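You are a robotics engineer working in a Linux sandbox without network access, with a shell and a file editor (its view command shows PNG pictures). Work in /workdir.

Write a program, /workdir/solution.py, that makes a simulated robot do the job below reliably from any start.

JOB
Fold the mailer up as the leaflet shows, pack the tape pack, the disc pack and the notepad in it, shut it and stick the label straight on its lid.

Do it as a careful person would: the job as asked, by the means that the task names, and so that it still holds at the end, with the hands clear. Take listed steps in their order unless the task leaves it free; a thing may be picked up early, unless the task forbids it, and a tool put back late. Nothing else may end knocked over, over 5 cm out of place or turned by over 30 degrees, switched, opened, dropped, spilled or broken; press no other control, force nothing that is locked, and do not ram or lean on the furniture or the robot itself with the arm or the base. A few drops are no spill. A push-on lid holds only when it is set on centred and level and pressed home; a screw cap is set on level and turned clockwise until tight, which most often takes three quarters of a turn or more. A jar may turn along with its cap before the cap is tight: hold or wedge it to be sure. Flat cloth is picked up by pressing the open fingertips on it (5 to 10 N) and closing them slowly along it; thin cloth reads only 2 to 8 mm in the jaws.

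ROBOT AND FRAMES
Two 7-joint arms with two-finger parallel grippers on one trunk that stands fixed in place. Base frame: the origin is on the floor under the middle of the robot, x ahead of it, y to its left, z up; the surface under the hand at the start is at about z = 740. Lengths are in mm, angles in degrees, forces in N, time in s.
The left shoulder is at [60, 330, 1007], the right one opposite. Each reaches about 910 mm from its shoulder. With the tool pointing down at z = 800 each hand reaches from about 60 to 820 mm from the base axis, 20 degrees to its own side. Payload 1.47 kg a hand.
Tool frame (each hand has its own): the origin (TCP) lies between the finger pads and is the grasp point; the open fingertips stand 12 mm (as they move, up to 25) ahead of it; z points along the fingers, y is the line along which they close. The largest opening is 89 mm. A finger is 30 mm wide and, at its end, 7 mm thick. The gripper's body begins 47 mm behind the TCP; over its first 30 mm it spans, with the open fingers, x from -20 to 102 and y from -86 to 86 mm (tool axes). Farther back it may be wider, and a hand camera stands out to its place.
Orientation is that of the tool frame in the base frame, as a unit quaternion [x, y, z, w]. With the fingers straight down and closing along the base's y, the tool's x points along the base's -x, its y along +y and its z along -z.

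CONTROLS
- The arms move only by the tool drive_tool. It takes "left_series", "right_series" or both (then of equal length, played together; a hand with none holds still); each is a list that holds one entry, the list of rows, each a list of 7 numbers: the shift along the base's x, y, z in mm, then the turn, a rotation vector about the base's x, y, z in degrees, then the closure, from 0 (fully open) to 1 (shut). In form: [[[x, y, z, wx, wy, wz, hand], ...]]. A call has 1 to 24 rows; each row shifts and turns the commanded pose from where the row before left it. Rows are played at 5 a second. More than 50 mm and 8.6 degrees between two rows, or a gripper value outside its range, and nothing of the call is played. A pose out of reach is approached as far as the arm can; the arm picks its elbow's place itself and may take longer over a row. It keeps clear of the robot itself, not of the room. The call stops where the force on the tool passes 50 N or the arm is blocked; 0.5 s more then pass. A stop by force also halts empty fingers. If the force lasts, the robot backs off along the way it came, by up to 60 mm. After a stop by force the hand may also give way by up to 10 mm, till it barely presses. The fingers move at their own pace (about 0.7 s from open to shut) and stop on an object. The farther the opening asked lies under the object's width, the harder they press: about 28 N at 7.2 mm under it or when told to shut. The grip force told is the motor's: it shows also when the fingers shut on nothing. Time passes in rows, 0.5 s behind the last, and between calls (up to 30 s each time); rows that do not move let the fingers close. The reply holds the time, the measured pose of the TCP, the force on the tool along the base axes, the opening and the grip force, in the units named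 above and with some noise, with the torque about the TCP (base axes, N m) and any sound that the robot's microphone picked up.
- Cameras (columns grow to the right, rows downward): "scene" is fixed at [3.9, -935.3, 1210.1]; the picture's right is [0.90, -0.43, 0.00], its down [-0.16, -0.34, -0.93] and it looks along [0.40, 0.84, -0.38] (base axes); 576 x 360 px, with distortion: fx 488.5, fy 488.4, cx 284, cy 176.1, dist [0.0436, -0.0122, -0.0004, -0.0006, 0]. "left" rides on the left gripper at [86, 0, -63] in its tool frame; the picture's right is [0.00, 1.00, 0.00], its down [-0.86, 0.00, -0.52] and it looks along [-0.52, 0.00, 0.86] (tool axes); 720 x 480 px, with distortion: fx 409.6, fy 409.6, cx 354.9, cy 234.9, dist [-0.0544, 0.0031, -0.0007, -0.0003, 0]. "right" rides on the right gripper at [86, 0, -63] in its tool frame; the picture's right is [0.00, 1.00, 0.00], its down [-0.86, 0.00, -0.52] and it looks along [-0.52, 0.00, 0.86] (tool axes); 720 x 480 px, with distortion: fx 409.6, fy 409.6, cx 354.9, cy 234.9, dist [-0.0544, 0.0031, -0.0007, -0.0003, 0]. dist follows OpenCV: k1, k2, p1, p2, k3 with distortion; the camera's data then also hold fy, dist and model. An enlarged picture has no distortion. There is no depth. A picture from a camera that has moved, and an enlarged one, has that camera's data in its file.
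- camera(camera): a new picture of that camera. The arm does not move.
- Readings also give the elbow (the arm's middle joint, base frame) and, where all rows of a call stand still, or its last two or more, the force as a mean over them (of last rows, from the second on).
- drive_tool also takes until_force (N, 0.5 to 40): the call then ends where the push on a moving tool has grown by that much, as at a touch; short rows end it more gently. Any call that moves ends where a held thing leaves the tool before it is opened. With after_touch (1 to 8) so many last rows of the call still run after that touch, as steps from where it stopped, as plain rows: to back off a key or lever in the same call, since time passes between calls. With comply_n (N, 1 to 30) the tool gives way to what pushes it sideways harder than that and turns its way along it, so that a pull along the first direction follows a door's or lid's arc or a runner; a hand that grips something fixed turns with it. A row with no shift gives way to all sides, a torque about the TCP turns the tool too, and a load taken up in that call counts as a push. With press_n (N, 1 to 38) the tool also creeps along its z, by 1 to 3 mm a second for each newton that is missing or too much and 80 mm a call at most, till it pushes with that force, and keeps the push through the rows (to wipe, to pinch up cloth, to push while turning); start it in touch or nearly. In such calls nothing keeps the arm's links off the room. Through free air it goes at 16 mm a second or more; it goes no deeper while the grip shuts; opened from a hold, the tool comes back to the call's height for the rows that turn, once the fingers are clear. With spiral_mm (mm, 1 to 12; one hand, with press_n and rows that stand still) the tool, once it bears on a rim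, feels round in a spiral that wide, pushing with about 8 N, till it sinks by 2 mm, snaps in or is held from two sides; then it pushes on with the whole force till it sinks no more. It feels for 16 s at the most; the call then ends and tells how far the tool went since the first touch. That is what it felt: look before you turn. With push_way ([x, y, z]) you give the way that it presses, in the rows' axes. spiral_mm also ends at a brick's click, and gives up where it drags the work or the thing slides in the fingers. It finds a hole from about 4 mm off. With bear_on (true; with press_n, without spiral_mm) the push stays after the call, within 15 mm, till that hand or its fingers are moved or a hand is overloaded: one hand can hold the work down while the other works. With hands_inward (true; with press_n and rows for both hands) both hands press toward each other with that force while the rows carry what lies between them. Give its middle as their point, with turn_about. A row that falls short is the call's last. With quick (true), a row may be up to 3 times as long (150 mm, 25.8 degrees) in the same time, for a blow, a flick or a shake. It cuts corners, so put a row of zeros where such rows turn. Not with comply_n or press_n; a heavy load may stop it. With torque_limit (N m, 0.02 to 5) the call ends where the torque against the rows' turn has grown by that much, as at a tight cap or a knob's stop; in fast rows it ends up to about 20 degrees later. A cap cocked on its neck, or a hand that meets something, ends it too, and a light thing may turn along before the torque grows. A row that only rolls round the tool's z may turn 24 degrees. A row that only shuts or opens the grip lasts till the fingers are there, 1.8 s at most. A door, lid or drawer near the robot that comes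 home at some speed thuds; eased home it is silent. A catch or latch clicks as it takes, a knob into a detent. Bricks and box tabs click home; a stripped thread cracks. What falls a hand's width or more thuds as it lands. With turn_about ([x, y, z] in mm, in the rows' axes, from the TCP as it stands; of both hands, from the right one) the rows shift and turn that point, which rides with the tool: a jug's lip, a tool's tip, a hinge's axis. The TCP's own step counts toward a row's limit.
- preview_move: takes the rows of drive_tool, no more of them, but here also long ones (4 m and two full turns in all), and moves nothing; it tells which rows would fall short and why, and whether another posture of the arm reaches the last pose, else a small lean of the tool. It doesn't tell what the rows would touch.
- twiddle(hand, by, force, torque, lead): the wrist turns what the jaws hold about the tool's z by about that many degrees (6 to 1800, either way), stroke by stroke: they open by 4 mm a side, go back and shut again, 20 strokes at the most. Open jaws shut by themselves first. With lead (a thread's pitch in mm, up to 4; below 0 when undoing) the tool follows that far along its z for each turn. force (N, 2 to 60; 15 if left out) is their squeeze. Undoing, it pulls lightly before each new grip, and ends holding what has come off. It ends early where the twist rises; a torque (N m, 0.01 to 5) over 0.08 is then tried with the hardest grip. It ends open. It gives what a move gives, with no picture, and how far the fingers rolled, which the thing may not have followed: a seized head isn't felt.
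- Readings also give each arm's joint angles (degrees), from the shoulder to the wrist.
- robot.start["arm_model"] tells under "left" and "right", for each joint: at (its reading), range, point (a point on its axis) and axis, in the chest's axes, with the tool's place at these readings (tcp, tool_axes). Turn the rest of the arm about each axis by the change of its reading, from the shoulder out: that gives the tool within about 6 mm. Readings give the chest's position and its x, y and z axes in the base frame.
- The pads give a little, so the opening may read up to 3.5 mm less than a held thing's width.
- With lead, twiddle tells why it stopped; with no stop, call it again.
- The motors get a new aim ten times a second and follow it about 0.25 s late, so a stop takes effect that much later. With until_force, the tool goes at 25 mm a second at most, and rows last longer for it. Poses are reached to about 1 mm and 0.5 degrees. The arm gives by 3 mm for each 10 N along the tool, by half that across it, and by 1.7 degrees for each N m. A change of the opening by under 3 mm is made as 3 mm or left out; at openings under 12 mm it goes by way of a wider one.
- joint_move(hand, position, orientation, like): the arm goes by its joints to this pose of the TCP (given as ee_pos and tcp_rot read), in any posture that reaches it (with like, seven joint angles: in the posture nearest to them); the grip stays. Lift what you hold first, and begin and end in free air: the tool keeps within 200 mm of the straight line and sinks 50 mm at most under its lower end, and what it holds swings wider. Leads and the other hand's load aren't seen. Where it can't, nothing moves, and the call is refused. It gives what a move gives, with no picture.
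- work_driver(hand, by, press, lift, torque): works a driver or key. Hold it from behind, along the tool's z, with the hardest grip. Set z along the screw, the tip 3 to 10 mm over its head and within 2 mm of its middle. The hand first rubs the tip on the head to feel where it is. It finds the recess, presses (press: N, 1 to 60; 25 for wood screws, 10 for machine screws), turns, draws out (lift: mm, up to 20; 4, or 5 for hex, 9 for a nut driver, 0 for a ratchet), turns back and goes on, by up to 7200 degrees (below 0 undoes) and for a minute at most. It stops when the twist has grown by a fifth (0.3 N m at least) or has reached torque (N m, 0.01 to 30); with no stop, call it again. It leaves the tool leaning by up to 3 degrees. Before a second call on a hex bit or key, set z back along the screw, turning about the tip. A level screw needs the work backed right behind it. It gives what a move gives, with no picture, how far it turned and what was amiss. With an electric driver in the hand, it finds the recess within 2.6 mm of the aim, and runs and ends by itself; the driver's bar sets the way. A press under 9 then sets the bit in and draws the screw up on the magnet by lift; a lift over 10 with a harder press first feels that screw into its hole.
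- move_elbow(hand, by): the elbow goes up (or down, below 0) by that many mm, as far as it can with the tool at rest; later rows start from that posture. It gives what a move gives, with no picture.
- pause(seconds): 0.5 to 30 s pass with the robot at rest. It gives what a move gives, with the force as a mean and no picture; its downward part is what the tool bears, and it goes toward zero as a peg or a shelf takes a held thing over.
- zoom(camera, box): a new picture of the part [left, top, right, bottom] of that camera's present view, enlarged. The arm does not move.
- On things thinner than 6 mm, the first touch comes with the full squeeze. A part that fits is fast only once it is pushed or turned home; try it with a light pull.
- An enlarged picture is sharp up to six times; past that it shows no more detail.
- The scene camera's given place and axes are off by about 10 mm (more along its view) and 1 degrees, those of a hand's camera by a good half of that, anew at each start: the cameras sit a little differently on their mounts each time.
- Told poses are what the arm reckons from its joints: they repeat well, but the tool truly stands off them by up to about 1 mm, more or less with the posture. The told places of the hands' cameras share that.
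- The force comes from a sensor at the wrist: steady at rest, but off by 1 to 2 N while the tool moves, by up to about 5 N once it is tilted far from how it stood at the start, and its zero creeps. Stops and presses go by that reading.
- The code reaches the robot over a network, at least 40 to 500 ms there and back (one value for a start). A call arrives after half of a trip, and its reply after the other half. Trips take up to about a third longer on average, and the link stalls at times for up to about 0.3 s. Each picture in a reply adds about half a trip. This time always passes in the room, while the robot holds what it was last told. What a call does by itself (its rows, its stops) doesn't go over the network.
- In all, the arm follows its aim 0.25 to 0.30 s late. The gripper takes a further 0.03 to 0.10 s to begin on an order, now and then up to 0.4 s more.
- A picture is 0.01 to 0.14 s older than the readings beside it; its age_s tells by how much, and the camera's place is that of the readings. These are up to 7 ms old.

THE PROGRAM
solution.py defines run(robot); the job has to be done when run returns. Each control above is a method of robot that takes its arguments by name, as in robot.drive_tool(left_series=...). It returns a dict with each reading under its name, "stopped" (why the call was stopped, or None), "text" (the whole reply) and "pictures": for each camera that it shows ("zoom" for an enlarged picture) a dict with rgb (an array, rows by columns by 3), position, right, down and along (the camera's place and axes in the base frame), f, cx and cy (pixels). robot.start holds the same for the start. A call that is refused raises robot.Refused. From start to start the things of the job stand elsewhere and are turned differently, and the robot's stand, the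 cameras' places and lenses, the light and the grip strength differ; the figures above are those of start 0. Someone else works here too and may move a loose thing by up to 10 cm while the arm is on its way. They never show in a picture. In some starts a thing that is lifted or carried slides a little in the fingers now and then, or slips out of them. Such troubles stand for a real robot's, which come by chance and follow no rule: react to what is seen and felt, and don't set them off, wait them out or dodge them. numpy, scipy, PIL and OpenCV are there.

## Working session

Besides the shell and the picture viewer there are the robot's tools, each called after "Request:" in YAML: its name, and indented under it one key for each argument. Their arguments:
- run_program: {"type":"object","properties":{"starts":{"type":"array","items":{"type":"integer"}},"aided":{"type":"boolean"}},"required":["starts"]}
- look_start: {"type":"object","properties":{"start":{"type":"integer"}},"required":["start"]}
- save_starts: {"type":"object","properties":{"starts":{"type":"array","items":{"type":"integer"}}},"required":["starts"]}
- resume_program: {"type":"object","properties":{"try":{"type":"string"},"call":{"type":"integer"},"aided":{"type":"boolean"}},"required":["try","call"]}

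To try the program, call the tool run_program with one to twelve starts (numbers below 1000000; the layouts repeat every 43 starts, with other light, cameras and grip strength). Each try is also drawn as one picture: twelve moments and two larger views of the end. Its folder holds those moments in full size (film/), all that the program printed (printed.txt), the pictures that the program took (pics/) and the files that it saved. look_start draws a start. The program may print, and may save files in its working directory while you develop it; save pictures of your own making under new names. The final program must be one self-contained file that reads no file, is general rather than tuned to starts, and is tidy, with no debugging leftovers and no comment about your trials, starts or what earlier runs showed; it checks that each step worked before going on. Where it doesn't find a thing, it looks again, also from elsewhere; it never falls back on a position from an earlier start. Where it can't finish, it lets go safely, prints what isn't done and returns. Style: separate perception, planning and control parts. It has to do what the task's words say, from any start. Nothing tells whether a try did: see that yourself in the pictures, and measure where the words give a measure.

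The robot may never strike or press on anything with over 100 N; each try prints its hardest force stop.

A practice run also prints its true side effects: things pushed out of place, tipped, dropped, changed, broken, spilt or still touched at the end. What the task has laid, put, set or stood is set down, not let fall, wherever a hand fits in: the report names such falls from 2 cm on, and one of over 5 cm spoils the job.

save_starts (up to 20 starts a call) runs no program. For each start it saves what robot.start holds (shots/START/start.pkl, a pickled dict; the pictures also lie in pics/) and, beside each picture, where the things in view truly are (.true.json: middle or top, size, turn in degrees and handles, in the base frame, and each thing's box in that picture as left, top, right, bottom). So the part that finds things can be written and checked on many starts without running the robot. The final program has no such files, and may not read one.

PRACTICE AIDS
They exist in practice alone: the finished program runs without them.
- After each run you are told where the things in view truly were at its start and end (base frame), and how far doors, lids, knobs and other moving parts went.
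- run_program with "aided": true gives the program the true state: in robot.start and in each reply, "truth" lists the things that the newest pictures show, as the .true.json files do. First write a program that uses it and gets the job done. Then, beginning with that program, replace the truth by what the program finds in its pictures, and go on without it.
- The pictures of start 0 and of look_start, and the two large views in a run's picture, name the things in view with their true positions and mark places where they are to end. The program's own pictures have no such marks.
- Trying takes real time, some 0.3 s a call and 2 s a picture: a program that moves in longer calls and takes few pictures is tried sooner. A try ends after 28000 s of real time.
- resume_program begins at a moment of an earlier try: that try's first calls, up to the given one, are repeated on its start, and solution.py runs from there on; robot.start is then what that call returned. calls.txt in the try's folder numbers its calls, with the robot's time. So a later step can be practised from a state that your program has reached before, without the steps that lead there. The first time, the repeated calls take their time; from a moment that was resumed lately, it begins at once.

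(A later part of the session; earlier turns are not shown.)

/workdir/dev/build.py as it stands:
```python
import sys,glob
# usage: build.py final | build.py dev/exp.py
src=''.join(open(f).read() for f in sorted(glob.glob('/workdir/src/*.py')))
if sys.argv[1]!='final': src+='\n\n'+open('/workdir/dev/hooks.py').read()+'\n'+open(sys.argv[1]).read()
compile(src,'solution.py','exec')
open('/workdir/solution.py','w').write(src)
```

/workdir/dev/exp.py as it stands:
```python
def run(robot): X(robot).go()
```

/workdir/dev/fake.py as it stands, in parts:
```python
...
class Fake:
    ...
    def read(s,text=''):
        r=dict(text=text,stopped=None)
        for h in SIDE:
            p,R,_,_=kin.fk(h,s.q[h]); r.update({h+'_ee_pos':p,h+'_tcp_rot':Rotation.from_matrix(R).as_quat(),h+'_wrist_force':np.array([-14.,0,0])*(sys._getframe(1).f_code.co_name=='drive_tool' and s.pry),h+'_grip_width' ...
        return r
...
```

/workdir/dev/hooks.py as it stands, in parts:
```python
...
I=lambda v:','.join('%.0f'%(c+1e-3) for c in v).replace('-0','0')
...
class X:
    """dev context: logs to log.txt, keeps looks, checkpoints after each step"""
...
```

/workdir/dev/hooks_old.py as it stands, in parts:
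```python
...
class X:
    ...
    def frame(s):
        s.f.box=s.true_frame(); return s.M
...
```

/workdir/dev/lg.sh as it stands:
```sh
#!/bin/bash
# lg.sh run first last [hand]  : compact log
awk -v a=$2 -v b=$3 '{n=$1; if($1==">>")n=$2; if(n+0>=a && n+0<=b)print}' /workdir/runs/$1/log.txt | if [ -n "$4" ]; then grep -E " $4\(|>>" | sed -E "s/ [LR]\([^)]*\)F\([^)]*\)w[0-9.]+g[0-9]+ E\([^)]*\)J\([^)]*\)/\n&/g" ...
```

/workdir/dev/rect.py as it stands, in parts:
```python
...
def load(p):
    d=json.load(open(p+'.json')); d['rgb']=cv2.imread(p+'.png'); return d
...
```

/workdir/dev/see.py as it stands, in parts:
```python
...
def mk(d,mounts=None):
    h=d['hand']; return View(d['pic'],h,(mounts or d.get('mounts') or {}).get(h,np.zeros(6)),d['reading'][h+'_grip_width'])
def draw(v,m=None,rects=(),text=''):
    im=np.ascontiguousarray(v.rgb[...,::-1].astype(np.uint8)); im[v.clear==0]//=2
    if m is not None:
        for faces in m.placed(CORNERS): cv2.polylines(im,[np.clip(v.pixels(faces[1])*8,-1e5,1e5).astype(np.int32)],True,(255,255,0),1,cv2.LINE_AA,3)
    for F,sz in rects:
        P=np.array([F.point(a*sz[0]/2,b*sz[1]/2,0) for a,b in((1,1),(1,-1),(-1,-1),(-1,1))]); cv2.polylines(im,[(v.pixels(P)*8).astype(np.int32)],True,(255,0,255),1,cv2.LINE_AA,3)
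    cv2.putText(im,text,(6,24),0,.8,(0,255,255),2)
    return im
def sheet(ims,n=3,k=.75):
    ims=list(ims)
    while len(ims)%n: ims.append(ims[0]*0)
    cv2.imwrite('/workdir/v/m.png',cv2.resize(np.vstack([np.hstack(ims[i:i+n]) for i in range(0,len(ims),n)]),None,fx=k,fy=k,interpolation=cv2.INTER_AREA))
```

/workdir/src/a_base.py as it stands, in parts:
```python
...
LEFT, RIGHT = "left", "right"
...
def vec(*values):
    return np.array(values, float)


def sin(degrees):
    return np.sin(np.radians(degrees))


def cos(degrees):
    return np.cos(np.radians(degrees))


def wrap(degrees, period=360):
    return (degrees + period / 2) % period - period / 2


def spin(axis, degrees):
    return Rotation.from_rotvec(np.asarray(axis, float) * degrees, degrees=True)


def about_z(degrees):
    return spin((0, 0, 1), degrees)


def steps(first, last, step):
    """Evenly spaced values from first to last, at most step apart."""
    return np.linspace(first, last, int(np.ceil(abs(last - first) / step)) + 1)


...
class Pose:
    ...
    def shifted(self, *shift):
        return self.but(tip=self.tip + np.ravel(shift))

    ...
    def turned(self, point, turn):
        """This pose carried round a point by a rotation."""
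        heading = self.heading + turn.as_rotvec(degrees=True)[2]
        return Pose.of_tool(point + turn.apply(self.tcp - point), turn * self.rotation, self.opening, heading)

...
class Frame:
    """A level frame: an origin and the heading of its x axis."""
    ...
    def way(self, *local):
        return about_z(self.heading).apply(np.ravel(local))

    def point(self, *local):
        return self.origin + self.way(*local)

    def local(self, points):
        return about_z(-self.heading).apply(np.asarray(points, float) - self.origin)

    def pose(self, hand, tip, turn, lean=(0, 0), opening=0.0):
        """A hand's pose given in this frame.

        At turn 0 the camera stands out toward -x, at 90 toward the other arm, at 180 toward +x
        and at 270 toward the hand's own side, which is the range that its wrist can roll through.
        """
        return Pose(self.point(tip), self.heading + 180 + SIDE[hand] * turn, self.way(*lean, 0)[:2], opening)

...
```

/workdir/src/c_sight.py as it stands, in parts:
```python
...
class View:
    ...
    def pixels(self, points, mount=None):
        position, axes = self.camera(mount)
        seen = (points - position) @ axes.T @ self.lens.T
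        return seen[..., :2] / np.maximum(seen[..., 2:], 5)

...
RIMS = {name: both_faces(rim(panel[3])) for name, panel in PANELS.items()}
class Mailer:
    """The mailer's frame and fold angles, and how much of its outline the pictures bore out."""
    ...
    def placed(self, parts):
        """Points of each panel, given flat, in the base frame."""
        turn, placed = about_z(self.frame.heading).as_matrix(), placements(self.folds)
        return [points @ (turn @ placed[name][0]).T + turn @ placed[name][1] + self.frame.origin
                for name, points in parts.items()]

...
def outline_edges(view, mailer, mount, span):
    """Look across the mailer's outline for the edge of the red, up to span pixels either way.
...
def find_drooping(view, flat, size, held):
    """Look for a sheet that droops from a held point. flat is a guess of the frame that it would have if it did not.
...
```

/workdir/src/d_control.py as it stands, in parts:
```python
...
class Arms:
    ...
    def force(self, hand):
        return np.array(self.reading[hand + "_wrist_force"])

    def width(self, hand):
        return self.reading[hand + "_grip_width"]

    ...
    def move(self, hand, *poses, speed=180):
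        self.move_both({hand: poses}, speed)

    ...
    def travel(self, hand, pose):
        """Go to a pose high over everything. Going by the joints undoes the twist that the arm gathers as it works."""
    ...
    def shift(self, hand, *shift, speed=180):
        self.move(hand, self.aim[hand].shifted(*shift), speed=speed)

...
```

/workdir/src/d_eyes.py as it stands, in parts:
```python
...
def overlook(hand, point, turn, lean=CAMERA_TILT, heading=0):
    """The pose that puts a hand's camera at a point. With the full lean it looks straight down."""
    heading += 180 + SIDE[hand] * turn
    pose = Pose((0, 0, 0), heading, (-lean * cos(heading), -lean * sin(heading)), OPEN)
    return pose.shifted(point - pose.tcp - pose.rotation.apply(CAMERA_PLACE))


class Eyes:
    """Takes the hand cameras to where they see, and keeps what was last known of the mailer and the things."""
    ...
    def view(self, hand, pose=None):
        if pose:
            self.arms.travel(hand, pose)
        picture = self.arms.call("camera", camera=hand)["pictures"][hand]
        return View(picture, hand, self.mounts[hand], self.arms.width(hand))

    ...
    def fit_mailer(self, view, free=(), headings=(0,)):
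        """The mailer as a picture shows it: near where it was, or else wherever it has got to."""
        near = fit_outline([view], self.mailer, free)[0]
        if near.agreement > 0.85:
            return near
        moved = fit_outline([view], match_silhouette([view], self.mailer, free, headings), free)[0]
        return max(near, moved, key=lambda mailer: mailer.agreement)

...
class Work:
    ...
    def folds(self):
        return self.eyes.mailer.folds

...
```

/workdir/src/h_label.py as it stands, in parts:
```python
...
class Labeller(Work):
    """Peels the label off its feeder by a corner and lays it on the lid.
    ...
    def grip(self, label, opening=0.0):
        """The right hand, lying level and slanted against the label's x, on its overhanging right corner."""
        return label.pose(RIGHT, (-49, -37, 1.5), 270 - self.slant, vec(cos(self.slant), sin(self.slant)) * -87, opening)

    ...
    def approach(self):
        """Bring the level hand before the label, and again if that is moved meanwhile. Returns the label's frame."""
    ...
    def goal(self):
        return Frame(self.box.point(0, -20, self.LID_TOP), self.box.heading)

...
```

```bash
cd /workdir; cat > dev/exp_peel.py <<'E'
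TIP,TILT,RUN=eval(open('/workdir/v/par.txt').read())
def run(robot):
    x=X(robot,resume=(RUN,'8')); a=x.arms; e=x.eyes; L=Labeller(a,e,x.site); T=x.d.T['label']; label=Frame(T['centre'],T['yaw']+90)
    L.slant=np.interp(wrap(label.heading),(10,30),(78,70))
    L.grip=lambda label,opening=0.0: label.pose(RIGHT,(*TIP,1.5),270-L.slant,vec(cos(L.slant),sin(L.slant))*-87,opening)
    L.find=lambda: (a.travel(RIGHT,overlook(RIGHT,label.point(90,-42,220),270-L.slant,0,label.heading)),label)[1]; e.glimpse=lambda *r:True
    L.approach(); grip=L.grip(label); a.move(RIGHT,L.grip(label,18),speed=40); a.move(RIGHT,grip,grip,grip); f0=a.force(RIGHT); out=[]
    def at(z):
        ahead=z*z/60 if z<20 else 6.7+0.6*(z-20)
        return grip.turned(grip.tip,spin(label.way(-.4,.9,0),TILT*np.interp(z,(0,20,55,80),(0,1,1,0)))).shifted(label.way(.9*ahead,.4*ahead,z))
    zs=[0,8,14,20,26,32,40,50,60,80]
    for z0,z1 in zip(zs,zs[1:]):
        a.move(RIGHT,*[at(z) for z in steps(z0,z1,2)[1:]],speed=20); out.append('%d:%s/%.1f'%(z1,I(about_z(-label.heading).apply(a.force(RIGHT)-f0)),a.width(RIGHT)))
    a.shift(RIGHT,0,0,20); goal=L.goal; flat=Frame(goal.point(4,8,100),goal.heading); a.move(RIGHT,L.grip(flat),speed=100)
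    v=e.view(LEFT,overlook(LEFT,flat.point(0,22,220),90,25,goal.heading)); s=find_drooping(v,flat,(92,100),flat.point(TIP[0]+7,TIP[1]-3,0)); T=x.d.T['label']
    print(TIP,TILT,*out,s and (flat.local(s.origin)[:2],'%.1f'%(s.heading-flat.heading)),T['tilt'],T['foot_top_z'])
E
echo "(-46,-36),0,'066_start56'" > v/par.txt; python3 dev/build.py dev/exp_peel.py
```

```text
(no output)
```

Request:
resume_program:
  try: "066_start56"
  call: 343
  aided: true

```text
start 56: the program ran to its end; ended at 765 s after 23 calls; force stops 0; side effects: parcel label is still touched; picture: runs/067_start56/film.png
truly, at the start (base frame, mm): mailer middle [348.0, -174.0, 741.0], turned -85.0 degrees; tape pack middle [362.0, 190.0, 756.0], turned -89.0 degrees; mailer inside top [352.0, -174.0, 743.0], turned -85.0 degrees; disc pack middle [462.0, 186.0, 756.0], turned -96.0 degrees; notepad middle [562.0, 182.0, 756.0], turned -87.0 degrees; label middle [347.0, -544.0, 815.0], turned -127.0 degrees; goods board middle [462.0, 186.0, 744.0], turned -92.0 degrees; mailer left inner wall middle [328.0, 44.0, 741.0], turned to 0.0 degrees (shut 90.0, open 0.0); mailer right outer wall middle [362.0, -314.0, 741.0], turned to 0.0 degrees (shut 90.0, open 0.0); mailer left back ear middle [433.0, -38.0, 741.0], turned to 0.0 degrees (shut 90.0, open 0.0); mailer right back ear middle [457.0, -292.0, 741.0], turned to 0.0 degrees (shut 90.0, open 0.0); mailer left wall top middle [332.0, 5.0, 741.0], turned to 0.0 degrees (shut 90.0, open 0.0); mailer right wall top middle [365.0, -353.0, 741.0], turned to 0.0 degrees (shut 90.0, open 0.0); mailer left lid wing middle [531.0, -37.0, 741.0], turned to 0.0 degrees (shut 90.0, open 0.0); mailer back wall middle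 [446.0, -165.0, 741.0], turned to -0.0 degrees (shut 90.0, open 0.0); mailer left outer wall middle [335.0, -35.0, 741.0], turned to 0.0 degrees (shut 90.0, open 0.0)
truly, at the end (base frame, mm): label middle [467.0, -137.0, 901.0], turned -85.0 degrees; mailer right wall top middle [469.0, -225.0, 814.0], turned to 90.9 degrees (shut 90.0, open 0.0); mailer lid middle [468.0, -125.0, 812.0], turned to 91.5 degrees (shut 90.0, open 0.0); mailer right inner wall middle [469.0, -221.0, 778.0], turned to 88.6 degrees (shut 90.0, open 0.0); mailer right outer wall middle [469.0, -228.0, 778.0], turned to 89.6 degrees (shut 90.0, open 0.0); mailer front wall middle [406.0, -125.0, 778.0], turned to 89.3 degrees (shut 90.0, open 0.0); mailer tuck flap middle [409.0, -125.0, 777.0], turned to 88.1 degrees (shut 90.0, open 0.0); mailer back wall middle [529.0, -124.0, 778.0], turned to 90.7 degrees (shut 90.0, open 0.0); mailer left wall top middle [466.0, -25.0, 815.0], turned to 90.0 degrees (shut 90.0, open 0.0); mailer left lid wing middle [468.0, -34.0, 785.0], turned to 92.8 degrees (shut 90.0, open 0.0); mailer left inner wall middle [466.0, -28.0, 779.0], turned to 89.4 degrees (shut 90.0, open 0.0); mailer left outer wall middle [466.0, -21.0, 778.0], turned to 89.6 degrees (shut 90.0, open 0.0); goods board middle [462.0, 186.0, 744.0], turned -92.0 degrees; label feeder middle [377.0, -566.0, 777.0], turned -127.0 degrees
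truly, parts that move: mailer left inner wall turns from 90 (shut) to 0 (open) degrees: 0 at the start, 0 to 109.1 on the way, 89.4 at the end; mailer right outer wall turns from 90 (shut) to 0 (open) degrees: 0 at the start, 0 to 90 on the way, 89.6 at the end; mailer left back ear turns from 90 (shut) to 0 (open) degrees: 0 at the start, -18.3 to 150.5 on the way, 89.6 at the end; mailer right back ear turns from 90 (shut) to 0 (open) degrees: 0 at the start, -5.9 to 147.3 on the way, 89.6 at the end; mailer left wall top turns from 90 (shut) to 0 (open) degrees: 0 at the start, 0 to 98.1 on the way, 90 at the end; mailer right wall top turns from 90 (shut) to 0 (open) degrees: 0 at the start, 0 to 98 on the way, 90.9 at the end; mailer left lid wing turns from 90 (shut) to 0 (open) degrees: 0 at the start, -0.6 to 156.7 on the way, 92.8 at the end; mailer back wall turns from 90 (shut) to 0 (open) degrees: -0 at the start, -0 to 144.3 on the way, 90.7 at the end
(-46, -36) 0 8:-1,2,-1/0.3 14:-2,2,-1/0.3 20:-1,2,-1/0.3 26:-1,2,-1/0.3 32:-1,2,-1/0.3 40:-1,2,-1/0.3 50:-1,2,-1/0.3 60:-1,2,0/0.3 80:-1,2,-1/0.3 (array([-0. , -0.5]), '1.7') 25 [876.0, 925.0]
```

```bash
cd /workdir
echo "(-42,-33),0,'066_start56'" > v/par.txt; python3 dev/build.py dev/exp_peel.py
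```

```text
(no output)
```

Request:
resume_program:
  try: "066_start56"
  call: 343
  aided: true

```text
start 56: the program ran to its end; ended at 764 s after 23 calls; force stops 0; side effects: parcel label is still touched; picture: runs/068_start56/film.png
truly, at the start (base frame, mm): mailer middle [348.0, -174.0, 741.0], turned -85.0 degrees; tape pack middle [362.0, 190.0, 756.0], turned -89.0 degrees; mailer inside top [352.0, -174.0, 743.0], turned -85.0 degrees; disc pack middle [462.0, 186.0, 756.0], turned -96.0 degrees; notepad middle [562.0, 182.0, 756.0], turned -87.0 degrees; label middle [347.0, -544.0, 815.0], turned -127.0 degrees; goods board middle [462.0, 186.0, 744.0], turned -92.0 degrees; mailer left inner wall middle [328.0, 44.0, 741.0], turned to 0.0 degrees (shut 90.0, open 0.0); mailer right outer wall middle [362.0, -314.0, 741.0], turned to 0.0 degrees (shut 90.0, open 0.0); mailer left back ear middle [433.0, -38.0, 741.0], turned to 0.0 degrees (shut 90.0, open 0.0); mailer right back ear middle [457.0, -292.0, 741.0], turned to 0.0 degrees (shut 90.0, open 0.0); mailer left wall top middle [332.0, 5.0, 741.0], turned to 0.0 degrees (shut 90.0, open 0.0); mailer right wall top middle [365.0, -353.0, 741.0], turned to 0.0 degrees (shut 90.0, open 0.0); mailer left lid wing middle [531.0, -37.0, 741.0], turned to 0.0 degrees (shut 90.0, open 0.0); mailer back wall middle [446.0, -165.0, 741.0], turned to -0.0 degrees (shut 90.0, open 0.0); mailer left outer wall middle [335.0, -35.0, 741.0], turned to 0.0 degrees (shut 90.0, open 0.0)
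truly, at the end (base frame, mm): label middle [467.0, -138.0, 901.0], turned -86.0 degrees; mailer right wall top middle [469.0, -225.0, 814.0], turned to 90.9 degrees (shut 90.0, open 0.0); mailer lid middle [468.0, -125.0, 812.0], turned to 91.5 degrees (shut 90.0, open 0.0); mailer right inner wall middle [469.0, -221.0, 778.0], turned to 88.6 degrees (shut 90.0, open 0.0); mailer right outer wall middle [469.0, -228.0, 778.0], turned to 89.6 degrees (shut 90.0, open 0.0); mailer front wall middle [406.0, -125.0, 778.0], turned to 89.3 degrees (shut 90.0, open 0.0); mailer tuck flap middle [409.0, -125.0, 777.0], turned to 88.1 degrees (shut 90.0, open 0.0); mailer back wall middle [529.0, -124.0, 778.0], turned to 90.7 degrees (shut 90.0, open 0.0); mailer left wall top middle [466.0, -25.0, 815.0], turned to 90.0 degrees (shut 90.0, open 0.0); mailer left lid wing middle [468.0, -34.0, 785.0], turned to 92.8 degrees (shut 90.0, open 0.0); mailer left inner wall middle [466.0, -28.0, 779.0], turned to 89.4 degrees (shut 90.0, open 0.0); mailer left outer wall middle [466.0, -21.0, 778.0], turned to 89.6 degrees (shut 90.0, open 0.0); goods board middle [462.0, 186.0, 744.0], turned -92.0 degrees; label feeder middle [377.0, -566.0, 777.0], turned -127.0 degrees
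truly, parts that move: mailer left inner wall turns from 90 (shut) to 0 (open) degrees: 0 at the start, 0 to 89.4 on the way, 89.4 at the end; mailer right outer wall turns from 90 (shut) to 0 (open) degrees: 0 at the start, 0 to 89.6 on the way, 89.6 at the end; mailer left back ear turns from 90 (shut) to 0 (open) degrees: 0 at the start, 0 to 0 on the way, 0 at the end; mailer right back ear turns from 90 (shut) to 0 (open) degrees: 0 at the start, 0 to 0 on the way, 0 at the end; mailer left wall top turns from 90 (shut) to 0 (open) degrees: 0 at the start, 0 to 90 on the way, 90 at the end; mailer right wall top turns from 90 (shut) to 0 (open) degrees: 0 at the start, 0 to 90.9 on the way, 90.9 at the end; mailer left lid wing turns from 90 (shut) to 0 (open) degrees: 0 at the start, 0 to 92.8 on the way, 92.8 at the end; mailer back wall turns from 90 (shut) to 0 (open) degrees: -0 at the start, -0 to 90.7 on the way, 90.7 at the end
(-42, -33) 0 8:-3,0,0/0.3 14:0,0,0/0.3 20:0,0,0/0.3 26:0,0,0/0.3 32:0,0,0/0.3 40:0,0,0/0.3 50:0,0,0/0.3 60:0,0,0/0.3 80:0,0,0/0.3 (array([ 0.6, -1.3]), '1.1') 25 [876.0, 926.0]
```

```bash
cd /workdir; (W=170 dev/lg.sh 066_start83 32 41; W=170 dev/lg.sh 066_start83 74 100) | sed -E 's/ E\([^)]*\)(J\([^)]*\)?)?//g'; for s in 56 50 73 88 78; do echo $s; grep -E "pry_front" runs/066_start$s/log.txt -B2 | sed -E 's/ E\([^)]*\)J\([^)]*\)//g' | cut -c1-100; done
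```

```text
32 lift_front_w L(42,-28,67)F(0,0,0)w0.0g20  
33 lift_front_w L(42,-28,67)F(0,-1,0)w0.0g21 R(-119,-28,159)F(0,0,0)w44.4g0  
34 SEE lift_front_w ag 1.00 err [ 1.7 -0.4] -0.3 moved -1,0
35 lift_front_w L(42,-28,56)F(0,-1,0)w0.0g21 R(-119,-28,49)F(0,0,0)w44.4g0  
36 SEE lift_front_w ag 0.85 err [ 1.2 -1. ] -0.2 moved 0,0
37 lift_front_w L(42,-27,17)F(0,0,-1)w0.0g20 R(-118,-27,9)F(0,0,0)w44.4g0  
38 SEE lift_front_w ag 1.00 err [ 0.8 -1.1] -0.4 moved 0,0
39 lift_front_w R(-119,-29,2)F(-1,0,1)w44.4g0  
40 lift_front_w L(42,-27,10)F(0,-1,0)w0.0g20  
41 lift_front_w L(41,-27,9)F(1,0,29)w0.0g22  
74 SEE insist ag 1.00 err [ 1.1 -2.5] -0.0 moved 8,1 front -1/-0
75 insist* L(37,443,310)F(0,0,0)w88.7g0  M(1,-3,2) -0 t0
76 lift_front_w* R(-117,-28,308)F(0,0,0)w20.1g0  
77 lift_front_w R(-119,-28,159)F(0,0,0)w44.0g0  
78 lift_front_w* L(46,-25,320)F(0,0,0)w88.7g0  
79 lift_front_w L(42,-27,67)F(0,0,0)w0.0g23  
80 lift_front_w L(42,-28,67)F(0,0,0)w0.0g23 R(-119,-28,160)F(0,0,0)w44.0g0  
81 SEE lift_front_w ag 0.99 err [ 0.9 -1.3] 0.1 moved 0,-1
82 lift_front_w L(42,-27,57)F(0,-1,0)w0.0g23 R(-119,-28,48)F(0,0,0)w44.0g0  
83 SEE lift_front_w ag 0.87 err [ 0.2 -0.6] 0.2 moved 1,-2
84 lift_front_w L(42,-28,17)F(0,-1,0)w0.0g23 R(-118,-29,10)F(0,-1,0)w44.0g0  
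85 SEE lift_front_w ag 1.00 err [ 0.2 -0.8] 0.1 moved 1,-2
86 lift_front_w R(-118,-28,2)F(0,0,1)w44.0g0  
87 lift_front_w L(42,-28,10)F(0,0,0)w0.0g22  M(2,-2,1) -0 t0
88 lift_front_w L(42,-28,9)F(1,-1,30)w0.0g22  M(1,-3,1) -0 t0
89 pry_front_wa R(-109,-28,2)F(-15,-2,9)w47.3g8  M(2,-2,1) -0 t0
90 pry_front_wa R(-106,-29,8)F(-16,0,0)w47.3g8 F=5 M(3,-2,1) -0 t0
91 pry_front_wa R(-102,-30,22)F(-17,-2,1)w47.3g9 F=16 M(4,-2,2) 1 t0
92 pry_front_wa R(-93,-30,41)F(-16,-4,6)w47.3g8 F=33 M(4,-2,1) 1 t0
93 pry_front_wa R(-78,-29,58)F(-12,-5,9)w46.8g7 F=51 
94 scoop_front_ R(-102,-26,9)F(0,0,0)w70.4g0 F=22 
95 scoop_front_ R(-59,-28,51)F(-3,-1,1)w19.2g1 F=80 
96 scoop_front_ R(-59,-28,49)F(2,-1,1)w3.2g25 F=88 
97 lift_front_w L(40,-27,25)F(0,-1,0)w0.0g23  M(2,-2,2) -0 t0
98 lift_front_w R(-61,-28,49)F(0,0,4)w2.7g25  M(1,-3,2) -0 t0
99 lift_front_w L(35,180,120)F(0,0,0)w0.0g22  
100 lift_front_w L(37,181,310)F(0,0,0)w0.0g23  M(1,-4,2) -0 t0
56
59 lift_front_w L(42,-28,10)F(0,0,1)w0.0g23  
60 lift_front_w L(42,-28,10)F(3,-1,24)w0.0g22  
61 pry_front_wa R(-112,-28,1)F(-15,3,9)w47.2g8  
62 pry_front_wa R(-110,-29,7)F(-16,3,0)w47.2g7 F=5 M(0,0,2) 1 t0
63 pry_front_wa R(-107,-30,21)F(-17,2,1)w47.2g8 F=16 M(1,0,2) 1 t0
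64 pry_front_wa R(-97,-30,41)F(-17,-1,6)w47.5g9 F=34 M(1,0,1) 1 t0
65 pry_front_wa R(-82,-29,58)F(-13,-5,11)w46.7g8 F=52 
50
40 lift_front_w L(42,-28,10)F(1,-1,0)w0.0g21  
41 lift_front_w L(42,-28,9)F(6,-6,19)w0.0g22  
42 pry_front_wa R(-110,-28,2)F(-16,-1,11)w46.8g9  M(0,-1,2) -0 t0
43 pry_front_wa R(-110,-28,6)F(-15,1,0)w46.3g8 F=3 
44 pry_front_wa R(-107,-28,20)F(-18,0,1)w46.3g8 F=15 
45 pry_front_wa R(-95,-27,40)F(-16,1,5)w46.3g8 F=31 M(4,2,1) 1 t0
46 pry_front_wa R(-79,-27,59)F(-12,0,10)w46.1g7 F=50 
73
44 lift_front_w L(43,-28,9)F(0,0,1)w0.0g21  M(0,-1,1) 0 t0
45 lift_front_w L(43,-28,8)F(4,-3,23)w0.0g20  
46 pry_front_wa R(-110,-28,1)F(-14,-1,10)w47.2g8  M(0,-1,2) 0 t0
47 pry_front_wa R(-109,-29,6)F(-15,1,0)w46.8g8 F=4 M(1,-1,2) 0 t0
48 pry_front_wa R(-106,-30,20)F(-17,-1,0)w47.5g8 F=15 
49 pry_front_wa R(-96,-30,40)F(-18,-2,7)w48.0g10 F=32 M(1,-1,1) 0 t0
50 pry_front_wa R(-80,-29,59)F(-13,-5,11)w47.2g8 F=52 
88
59 lift_front_w L(42,-28,10)F(0,0,1)w0.0g23  
60 lift_front_w L(42,-28,9)F(5,1,24)w0.0g22  
61 pry_front_wa R(-111,-28,1)F(-15,4,5)w46.8g8  
62 pry_front_wa R(-110,-28,10)F(-15,6,0)w46.8g9 F=6 M(-1,1,1) -0 t0
63 pry_front_wa R(-107,-28,25)F(-16,5,1)w46.8g8 F=19 
64 pry_front_wa R(-97,-28,44)F(-14,2,6)w46.3g8 F=36 
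65 pry_front_wa R(-83,-28,59)F(-11,0,9)w46.0g7 F=52 
78
44 lift_front_w L(42,-28,10)F(0,0,0)w0.0g20  
45 lift_front_w L(42,-28,10)F(0,-5,25)w0.0g22  
46 pry_front_wa R(-111,-28,2)F(-15,0,10)w47.2g9  M(-1,0,2) 0 t0
47 pry_front_wa R(-107,-28,7)F(-11,0,0)w46.4g6 F=4 M(3,2,2) 0 t0
48 pry_front_wa R(-101,-27,20)F(-15,0,0)w46.8g8 F=14 M(5,2,2) 0 t0
49 pry_front_wa R(-93,-27,38)F(-19,1,6)w48.0g11 F=30 M(5,2,1) 0 t0
50 pry_front_wa R(-76,-27,59)F(-14,0,12)w47.2g8 F=51 
```

```bash
cd /workdir; python3 - <<'E'
exec(open('dev/see.py').read())
ims=[]
for f in sorted(glob.glob('runs/06[16]*/ck_0.pkl')):
    st=pickle.load(open(f,'rb')); m=st['mailer'][2]['frame'][2]; B=Frame(m['origin'],m['heading']); e=st['site'][2].get('edge')
    print(f[5:16],B.origin[:2],'%.0f'%B.heading,'edge',e,'pad x %.0f'%B.point(-141,-28,0)[0],'leaflet' in st['T'] and st['T']['leaflet']['centre'])
for f in ('066_start83/look_036_lift_front_w','066_start83/look_038_lift_front_w'):
    d=pickle.load(open(f'runs/{f}.pkl','rb')); ims.append(draw(mk(d),text=f))
sheet(ims,2,.8)
E
```

```text
061_start4/ [543.2 -29.3] -21 edge 328.0 pad x 402 False
061_start50 [559.4 -55.6] 8 edge 376.0 pad x 424 False
061_start56 [ 348.1 -173.9] 5 edge 216.0 pad x 210 False
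061_start72 [ 351.2 -155.5] 32 edge 180.0 pad x 246 False
061_start73 [ 458.7 -111.3] 8 edge 276.0 pad x 323 False
061_start79 [462.1   2.2] -7 edge 280.0 pad x 319 False
066_start50 [559.3 -55.4] 8 edge 376.0 pad x 424 False
066_start56 [ 348.  -173.8] 5 edge 216.0 pad x 210 False
066_start73 [ 458.7 -111.3] 8 edge 276.0 pad x 323 False
066_start78 [449.8 -30.9] 36 edge 228.0 pad x 351 False
066_start83 [374.1 -19.1] -5 edge 228.0 pad x 231 False
066_start88 [ 331.8 -155.4] -10 edge 180.0 pad x 188 False
```

View /workdir/v/m.png

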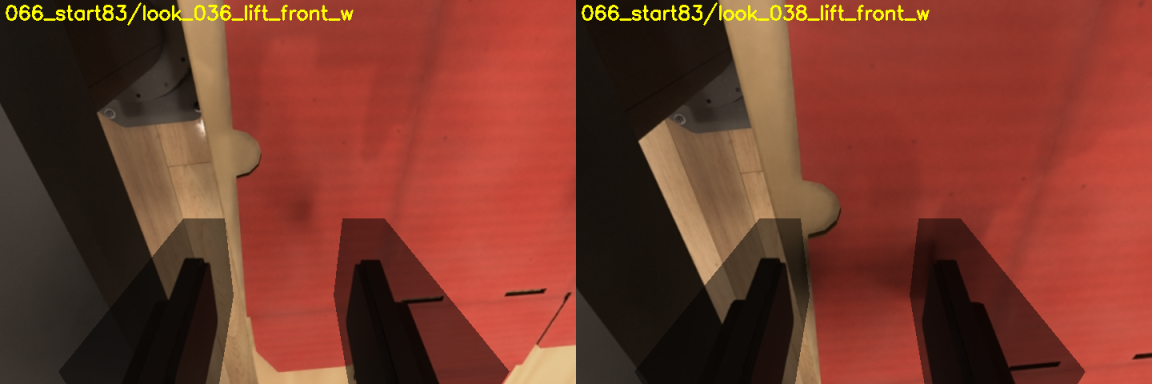

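```bash
cd /workdir; for s in 73 50; do grep -E " shut|tuck_in" runs/066_start$s/log.txt | sed -E 's/ E\([^)]*\)J\([^)]*\)//g' | cut -c1-130 | tail -24; done; W=150 dev/lg.sh 066_start73 196 210 | sed -E 's/ E\([^)]*\)(J\([^)]*\)?)?//g'
```

```text
== shut
310 tuck_in* R(53,-10,318)F(0,0,-1)w88.8g0  M(-2,1,1) -0 t0
311 tuck_in R(69,0,264)F(0,-1,0)w62.4g0  
312 tuck_in R(37,0,165)F(-3,-1,6)w63.6g4 Lid=18 T=104 M(-2,1,2) -0 t1
313 tuck_in R(-30,0,82)F(1,-1,3)w66.8g1 B=91 Lid=82 T=97 M(1,1,1) -0 t0
314 tuck_in R(-30,0,77)F(0,-1,4)w66.8g1 Lid=88 T=92 
315 tuck_in R(-31,0,125)F(0,0,0)w80.4g0  
316 tuck_in R(-30,-1,310)F(0,0,0)w80.4g0  
317 tuck_in* R(9,-113,321)F(0,0,0)w80.4g0  
318 tuck_in R(10,-115,324)F(0,0,0)w88.8g0  
319 SEE tuck_in ag 0.97 err [0.6 1.2] 0.1 moved 1,0 lid 84/88
320 shut R(-41,0,130)F(0,0,0)w68.8g0  M(1,1,1) 0 t0
321 shut R(-40,0,80)F(0,0,0)w68.8g0  
322 shut R(-38,1,72)F(-2,-2,10)w70.0g3 Lid=92 T=88 
323 shut R(-40,0,107)F(0,0,0)w68.8g0  
324 shut R(-38,0,310)F(0,0,0)w68.8g0  
325 shut* R(10,-114,318)F(0,0,0)w68.8g0  
326 shut R(10,-114,325)F(0,0,0)w88.8g0  
327 SEE shut ag 0.83 err [0.7 1.2] -0.0 moved 0,0 lid 90/92
307 tuck_in R(-29,0,85)F(-2,-2,10)w70.1g8 Lid=76 T=104 M(-8,-1,2) 0 t0
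308 tuck_in R(-29,0,82)F(-2,-3,13)w71.5g12  
309 tuck_in R(-30,0,126)F(0,0,2)w79.2g0 T=100 M(-8,-1,1) 0 t0
310 tuck_in R(-29,0,309)F(0,0,2)w79.2g0  
311 tuck_in* R(10,-113,321)F(0,0,1)w79.2g0  
312 tuck_in R(11,-115,325)F(0,1,2)w88.8g0  
313 SEE tuck_in ag 0.97 err [ 0.1 -0.6] -0.2 moved -8,0 lid 78/76
314 shut R(-40,-1,129)F(0,0,2)w69.1g0  M(0,-1,1) -0 t0
315 shut R(-40,0,80)F(0,1,3)w69.1g0 Lid=87 T=92 M(1,-1,1) -0 t0
316 shut R(-40,0,72)F(-3,-1,10)w70.1g3 Lid=92 T=88 
317 shut R(-41,0,109)F(0,0,1)w69.1g0  
318 shut R(-39,0,309)F(0,0,1)w69.1g0  
319 shut* R(10,-114,318)F(0,1,1)w69.1g0  
320 shut R(10,-113,325)F(0,0,2)w88.8g0  
321 SEE shut ag 0.87 err [ 0.4 -0.6] -0.0 moved 1,0 lid 84/92
322 shut R(-39,0,130)F(0,0,2)w70.1g0  M(0,-1,1) -0 t0
323 shut R(-41,0,79)F(0,0,2)w70.1g0  
324 shut R(-39,1,72)F(-3,-2,14)w71.5g4  
325 shut R(-40,0,81)F(0,0,2)w70.1g0  
326 shut R(-39,1,112)F(1,0,2)w70.1g0  
327 shut R(-38,1,309)F(0,0,1)w70.1g0  
328 shut* R(10,-114,318)F(0,0,2)w70.1g0  
329 shut R(10,-114,325)F(0,0,1)w88.8g0  
330 SEE shut ag 0.85 err [ 0.4 -0.8] -0.2 moved 0,0 lid 90/92
196 lock_side R(-3,-101,19)F(0,0,0)w26.4g0  
197 fold_right_s R(-22,-100,107)F(0,0,1)w26.4g0  
198 fold_right_s R(-22,-100,310)F(0,0,0)w26.4g0 F=89 Lid=10 
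199 fold_right_s* R(-35,-413,310)F(0,-1,0)w26.4g0  
200 carry L(0,101,19)F(0,1,3)w9.6g26  M(-1,1,2) 0 t0
201 fold_right_s L(-2,100,18)F(0,0,1)w25.9g0  M(-1,1,1) 0 t0
202 fold_right_s L(-27,99,127)F(0,0,0)w25.9g0  
203 check_tray L(-25,100,311)F(0,0,1)w25.9g0  
204 check_tray* L(10,114,311)F(0,0,1)w25.9g0  
205 check_tray L(10,114,324)F(0,0,1)w88.8g0  
206 SEE check_tray ag 0.57 err [ 3.4 -0.7] -0.3 moved -4,2 lid 10/10
207 check_tray* L(54,112,344)F(0,0,1)w88.8g0  
208 SEE check_tray ag 0.99 err [ 0.8 -1.4] -0.1 moved -2,2 lid 9/10
209 pick* L(136,281,314)F(0,0,1)w88.8g0  M(1,-1,1) -0 t0
210 pick L(136,281,188)F(0,0,1)w76.3g0  
```

```bash
cd /workdir; cat > dev/fits.py <<'E'
exec(open('dev/see.py').read())
def unp(m): f=m[2]['frame'][2]; return Mailer(Frame(f['origin'],f['heading']),m[2]['folds'])
FREE={'fold_ears':('back','lid'),'check_tray':('lid',),'fold_left_si':('back','lid'),'fold_right_s':('back','lid'),'fold_right_e':('front','back','lid'),'stand_up_wal':('front','back','lid'),'tuck_in':('lid',),'shut':('lid',),'crease_flap_':('lid','flap')}
def refit(f):
    d=pickle.load(open(f,'rb')); v=mk(d); e=Eyes(None); e.mailer=unp(d['mailer']); return d,v,e.fit_mailer(v,FREE.get(d['tag'],()),(0,-25,25))
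if __name__=='__main__':
    ims=[]
    for a in sys.argv[1:]:
        r,n=a.split(':'); f=glob.glob(f'runs/{r}/look_{int(n):03d}_*')[0]; d,v,m=refit(f)
        im=draw(v,None,text='%s %.2f'%(a,m.agreement)); fa,ix,nm,ed=outline_edges(v,m,v.mount,4); P=v.pixels(np.concatenate(m.placed(RIMS),1)[fa,ix,0]); ok=abs((P*nm).sum(1)-ed)<2.5
        for p,o in zip(P,ok): cv2.circle(im,tuple(p.astype(int)),2,(0,255,0) if o else (255,0,0),-1)
        ims.append(im[:400,100:620]); print(a,{k[7:]:t['now'] for k,t in d['T'].items() if 'now' in t and abs(t['now'])>2},{k:round(x) for k,x in m.folds.items()})
    sheet(ims,2,1.2)
E
python3 dev/fits.py 066_start56:119 066_start83:147 066_start83:149 066_start73:206
```

```text
066_start56:119 {'left back ear': -5.9, 'right back ear': -5.9, 'back wall': 78.6, 'right front ear': -18.9, 'front wall': 87.1, 'left front ear': -18.9} {'front': 87, 'back': 80, 'lid': 0}
066_start83:147 {'back wall': 80.3, 'right front ear': -17.0, 'front wall': 87.3, 'left back ear': -7.4, 'left front ear': -17.0} {'front': 87, 'back': 82, 'lid': 0}
066_start83:149 {'back wall': 80.1, 'right front ear': -17.0, 'front wall': 87.4, 'left back ear': -7.4, 'left front ear': -17.0} {'front': 87, 'back': 79, 'lid': 3}
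066_start73:206 {'left inner wall': 94.2, 'left wall top': 85.2, 'left outer wall': 89.6, 'left back ear': 89.5, 'left front ear': 89.5, 'front wall': 89.1, 'right front ear': 89.5, 'right outer wall': 89.6, 'back wall': 89.2, 'right wall top': 93.0, 'right back ear': 89.5, 'right inner wall': 86.4, 'lid': 10.5} {'front': 90, 'back': 90, 'lid': 10, 'right back ear': 88, 'right front ear': 88, 'left back ear': 88, 'left front ear': 88, 'left outer': 90, 'left top': 90, 'left inner': 90, 'right outer': 90, 'right top': 90, 'right inner': 90}
```

View /workdir/v/m.png

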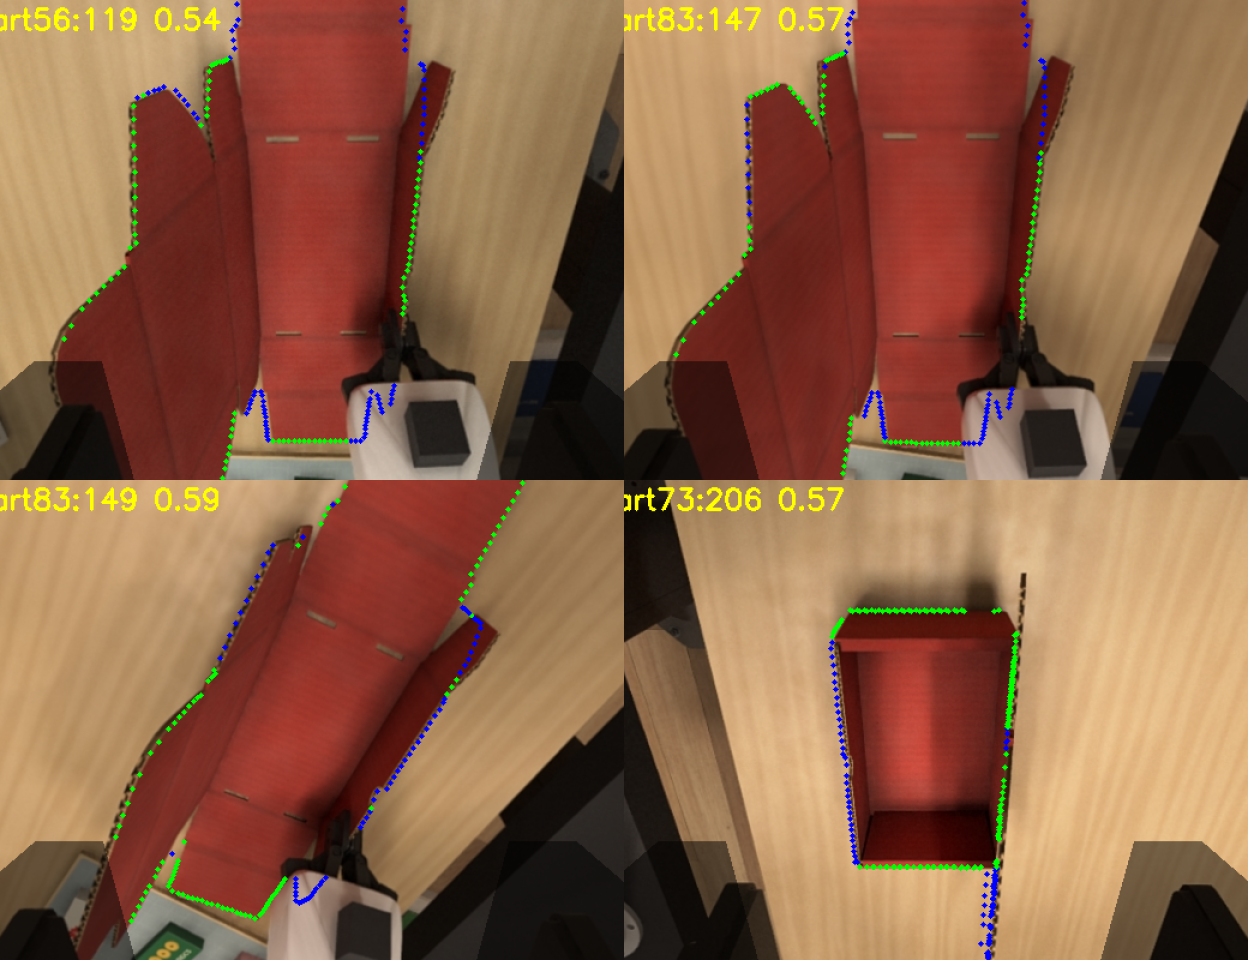

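```bash
cd /workdir; cat > dev/fitall.py <<'E'
import sys; __name__,main='x',__name__
exec(open('dev/fits.py').read())
import os; exec(os.environ.get('SET',''))
__name__=main
def one(f):
    d=pickle.load(open(f,'rb'))
    if not d['mailer'] or 'mailer' not in d['T']: return None
    tag=d['tag']; e=Eyes(None); e.mailer=unp(d['mailer']); free=FREE.get(tag,())
    if tag=='crease_flap_' and d['hand']==LEFT: free=('lid',)
    if tag=='fold_right_s' and 'right outer' in e.mailer.folds: free=('lid',)
    if 'PRE' in globals(): free=PRE(e.mailer,tag,free)
    t=time.time(); m=e.fit_mailer(mk(d),free,(0,-25,25)); T=d['T']; c=T['mailer']
    fe=[abs(m.folds[n]-T['mailer %s wall'%n]['now']) for n in free if n in('front','back') and 'mailer %s wall'%n in T]
    return tag+d['hand'][0],m.agreement,*m.frame.local(c['centre'])[:2],wrap(c['yaw']+90-m.frame.heading),max(fe,default=0),time.time()-t,f[5:24]
if __name__=='__main__':
    from multiprocessing import Pool
    fs=[f for a in sys.argv[1:] for f in sorted(glob.glob('runs/%s*/look_*.pkl'%a)) if any(k in f for k in list(FREE)+['lift_front','take_up','push_away'])]
    R=[r for r in Pool(2).map(one,fs,4) if r]
    for tag in sorted({r[0] for r in R}):
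        rs=[r for r in R if r[0]==tag]; A=np.array([r[1:7] for r in rs]); E=np.hypot(A[:,1],A[:,2])
        print('%-14s n%3d ag min %.2f mean %.2f | err mean %s rms %.1f max %.1f | turn max %.1f | fold rms %.1f max %.1f | %.1fs'%(tag,len(A),A[:,0].min(),A[:,0].mean(),A[:,1:3].mean(0),np.sqrt((E**2).mean()),E.max(),abs(A[:,3]).max(),np.sqrt((A[:,4]**2).mean()),A[:,4].max(),A[:,5].mean()),rs[A[:,0].argmin()][7])
E
export OMP_NUM_THREADS=1 OPENBLAS_NUM_THREADS=1; time python3 dev/fitall.py 061 066
```

```text
check_trayl    n 32 ag min 0.57 mean 0.89 | err mean [-1.8 -0.8] rms 2.8 max 4.3 | turn max 0.7 | fold rms 0.0 max 0.0 | 0.1s 066_start73/look_20
crease_flap_l  n  7 ag min 0.86 mean 0.91 | err mean [-1.5 -0.4] rms 2.0 max 3.6 | turn max 0.7 | fold rms 0.0 max 0.0 | 0.1s 061_start50/look_29
crease_flap_r  n 10 ag min 0.89 mean 0.93 | err mean [-1.5 -0.4] rms 2.3 max 3.4 | turn max 0.3 | fold rms 0.0 max 0.0 | 0.0s 066_start83/look_35
fold_earsl     n 11 ag min 0.68 mean 0.74 | err mean [-1.9 -0.6] rms 2.7 max 4.1 | turn max 0.5 | fold rms 1.4 max 2.1 | 0.2s 061_start4/look_131
fold_earsr     n 14 ag min 0.54 mean 0.65 | err mean [-2.2 -0.2] rms 2.8 max 4.4 | turn max 0.7 | fold rms 1.8 max 2.5 | 0.3s 066_start56/look_11
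fold_left_sir  n 11 ag min 0.70 mean 0.78 | err mean [-1.1 -0.2] rms 2.0 max 3.0 | turn max 0.8 | fold rms 1.3 max 2.6 | 0.2s 061_start79/look_15
fold_right_er  n 11 ag min 0.86 mean 0.90 | err mean [ 0.  -0.4] rms 1.3 max 3.0 | turn max 0.5 | fold rms 2.4 max 2.7 | 0.0s 066_start73/look_12
fold_right_sl  n  5 ag min 0.88 mean 0.89 | err mean [-1.6 -0.4] rms 2.1 max 3.2 | turn max 0.6 | fold rms 0.0 max 0.0 | 0.0s 061_start72/look_25
fold_right_sr  n 11 ag min 0.78 mean 0.80 | err mean [-0.9  0.3] rms 1.5 max 2.0 | turn max 0.8 | fold rms 1.0 max 1.6 | 0.3s 061_start50/look_17
lift_front_wr  n 42 ag min 0.85 mean 0.97 | err mean [-0.8  0.2] rms 1.7 max 3.3 | turn max 0.6 | fold rms 0.0 max 0.0 | 0.0s 066_start83/look_03
push_awayl     n 13 ag min 0.00 mean 0.77 | err mean [-0.4  0.5] rms 1.4 max 2.3 | turn max 0.3 | fold rms 0.0 max 0.0 | 0.1s 061_start56/look_03
shutr          n 15 ag min 0.81 mean 0.84 | err mean [ 0.7 -0.1] rms 1.3 max 2.8 | turn max 0.5 | fold rms 0.0 max 0.0 | 0.2s 061_start72/look_37
stand_up_wall  n 11 ag min 0.75 mean 0.77 | err mean [ 0.  -0.7] rms 1.7 max 2.5 | turn max 0.6 | fold rms 2.5 max 2.8 | 0.3s 066_start83/look_13
take_up_fronl  n 11 ag min 0.74 mean 0.84 | err mean [-0.6 -1.1] rms 2.0 max 3.2 | turn max 0.6 | fold rms 0.0 max 0.0 | 0.1s 061_start79/look_05
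tuck_inr       n 10 ag min 0.97 mean 0.98 | err mean [ 0.9 -0.3] rms 1.4 max 3.2 | turn max 0.5 | fold rms 0.0 max 0.0 | 0.0s 066_start73/look_31
real	0m13.517s
user	0m25.718s
sys	0m0.314s
```

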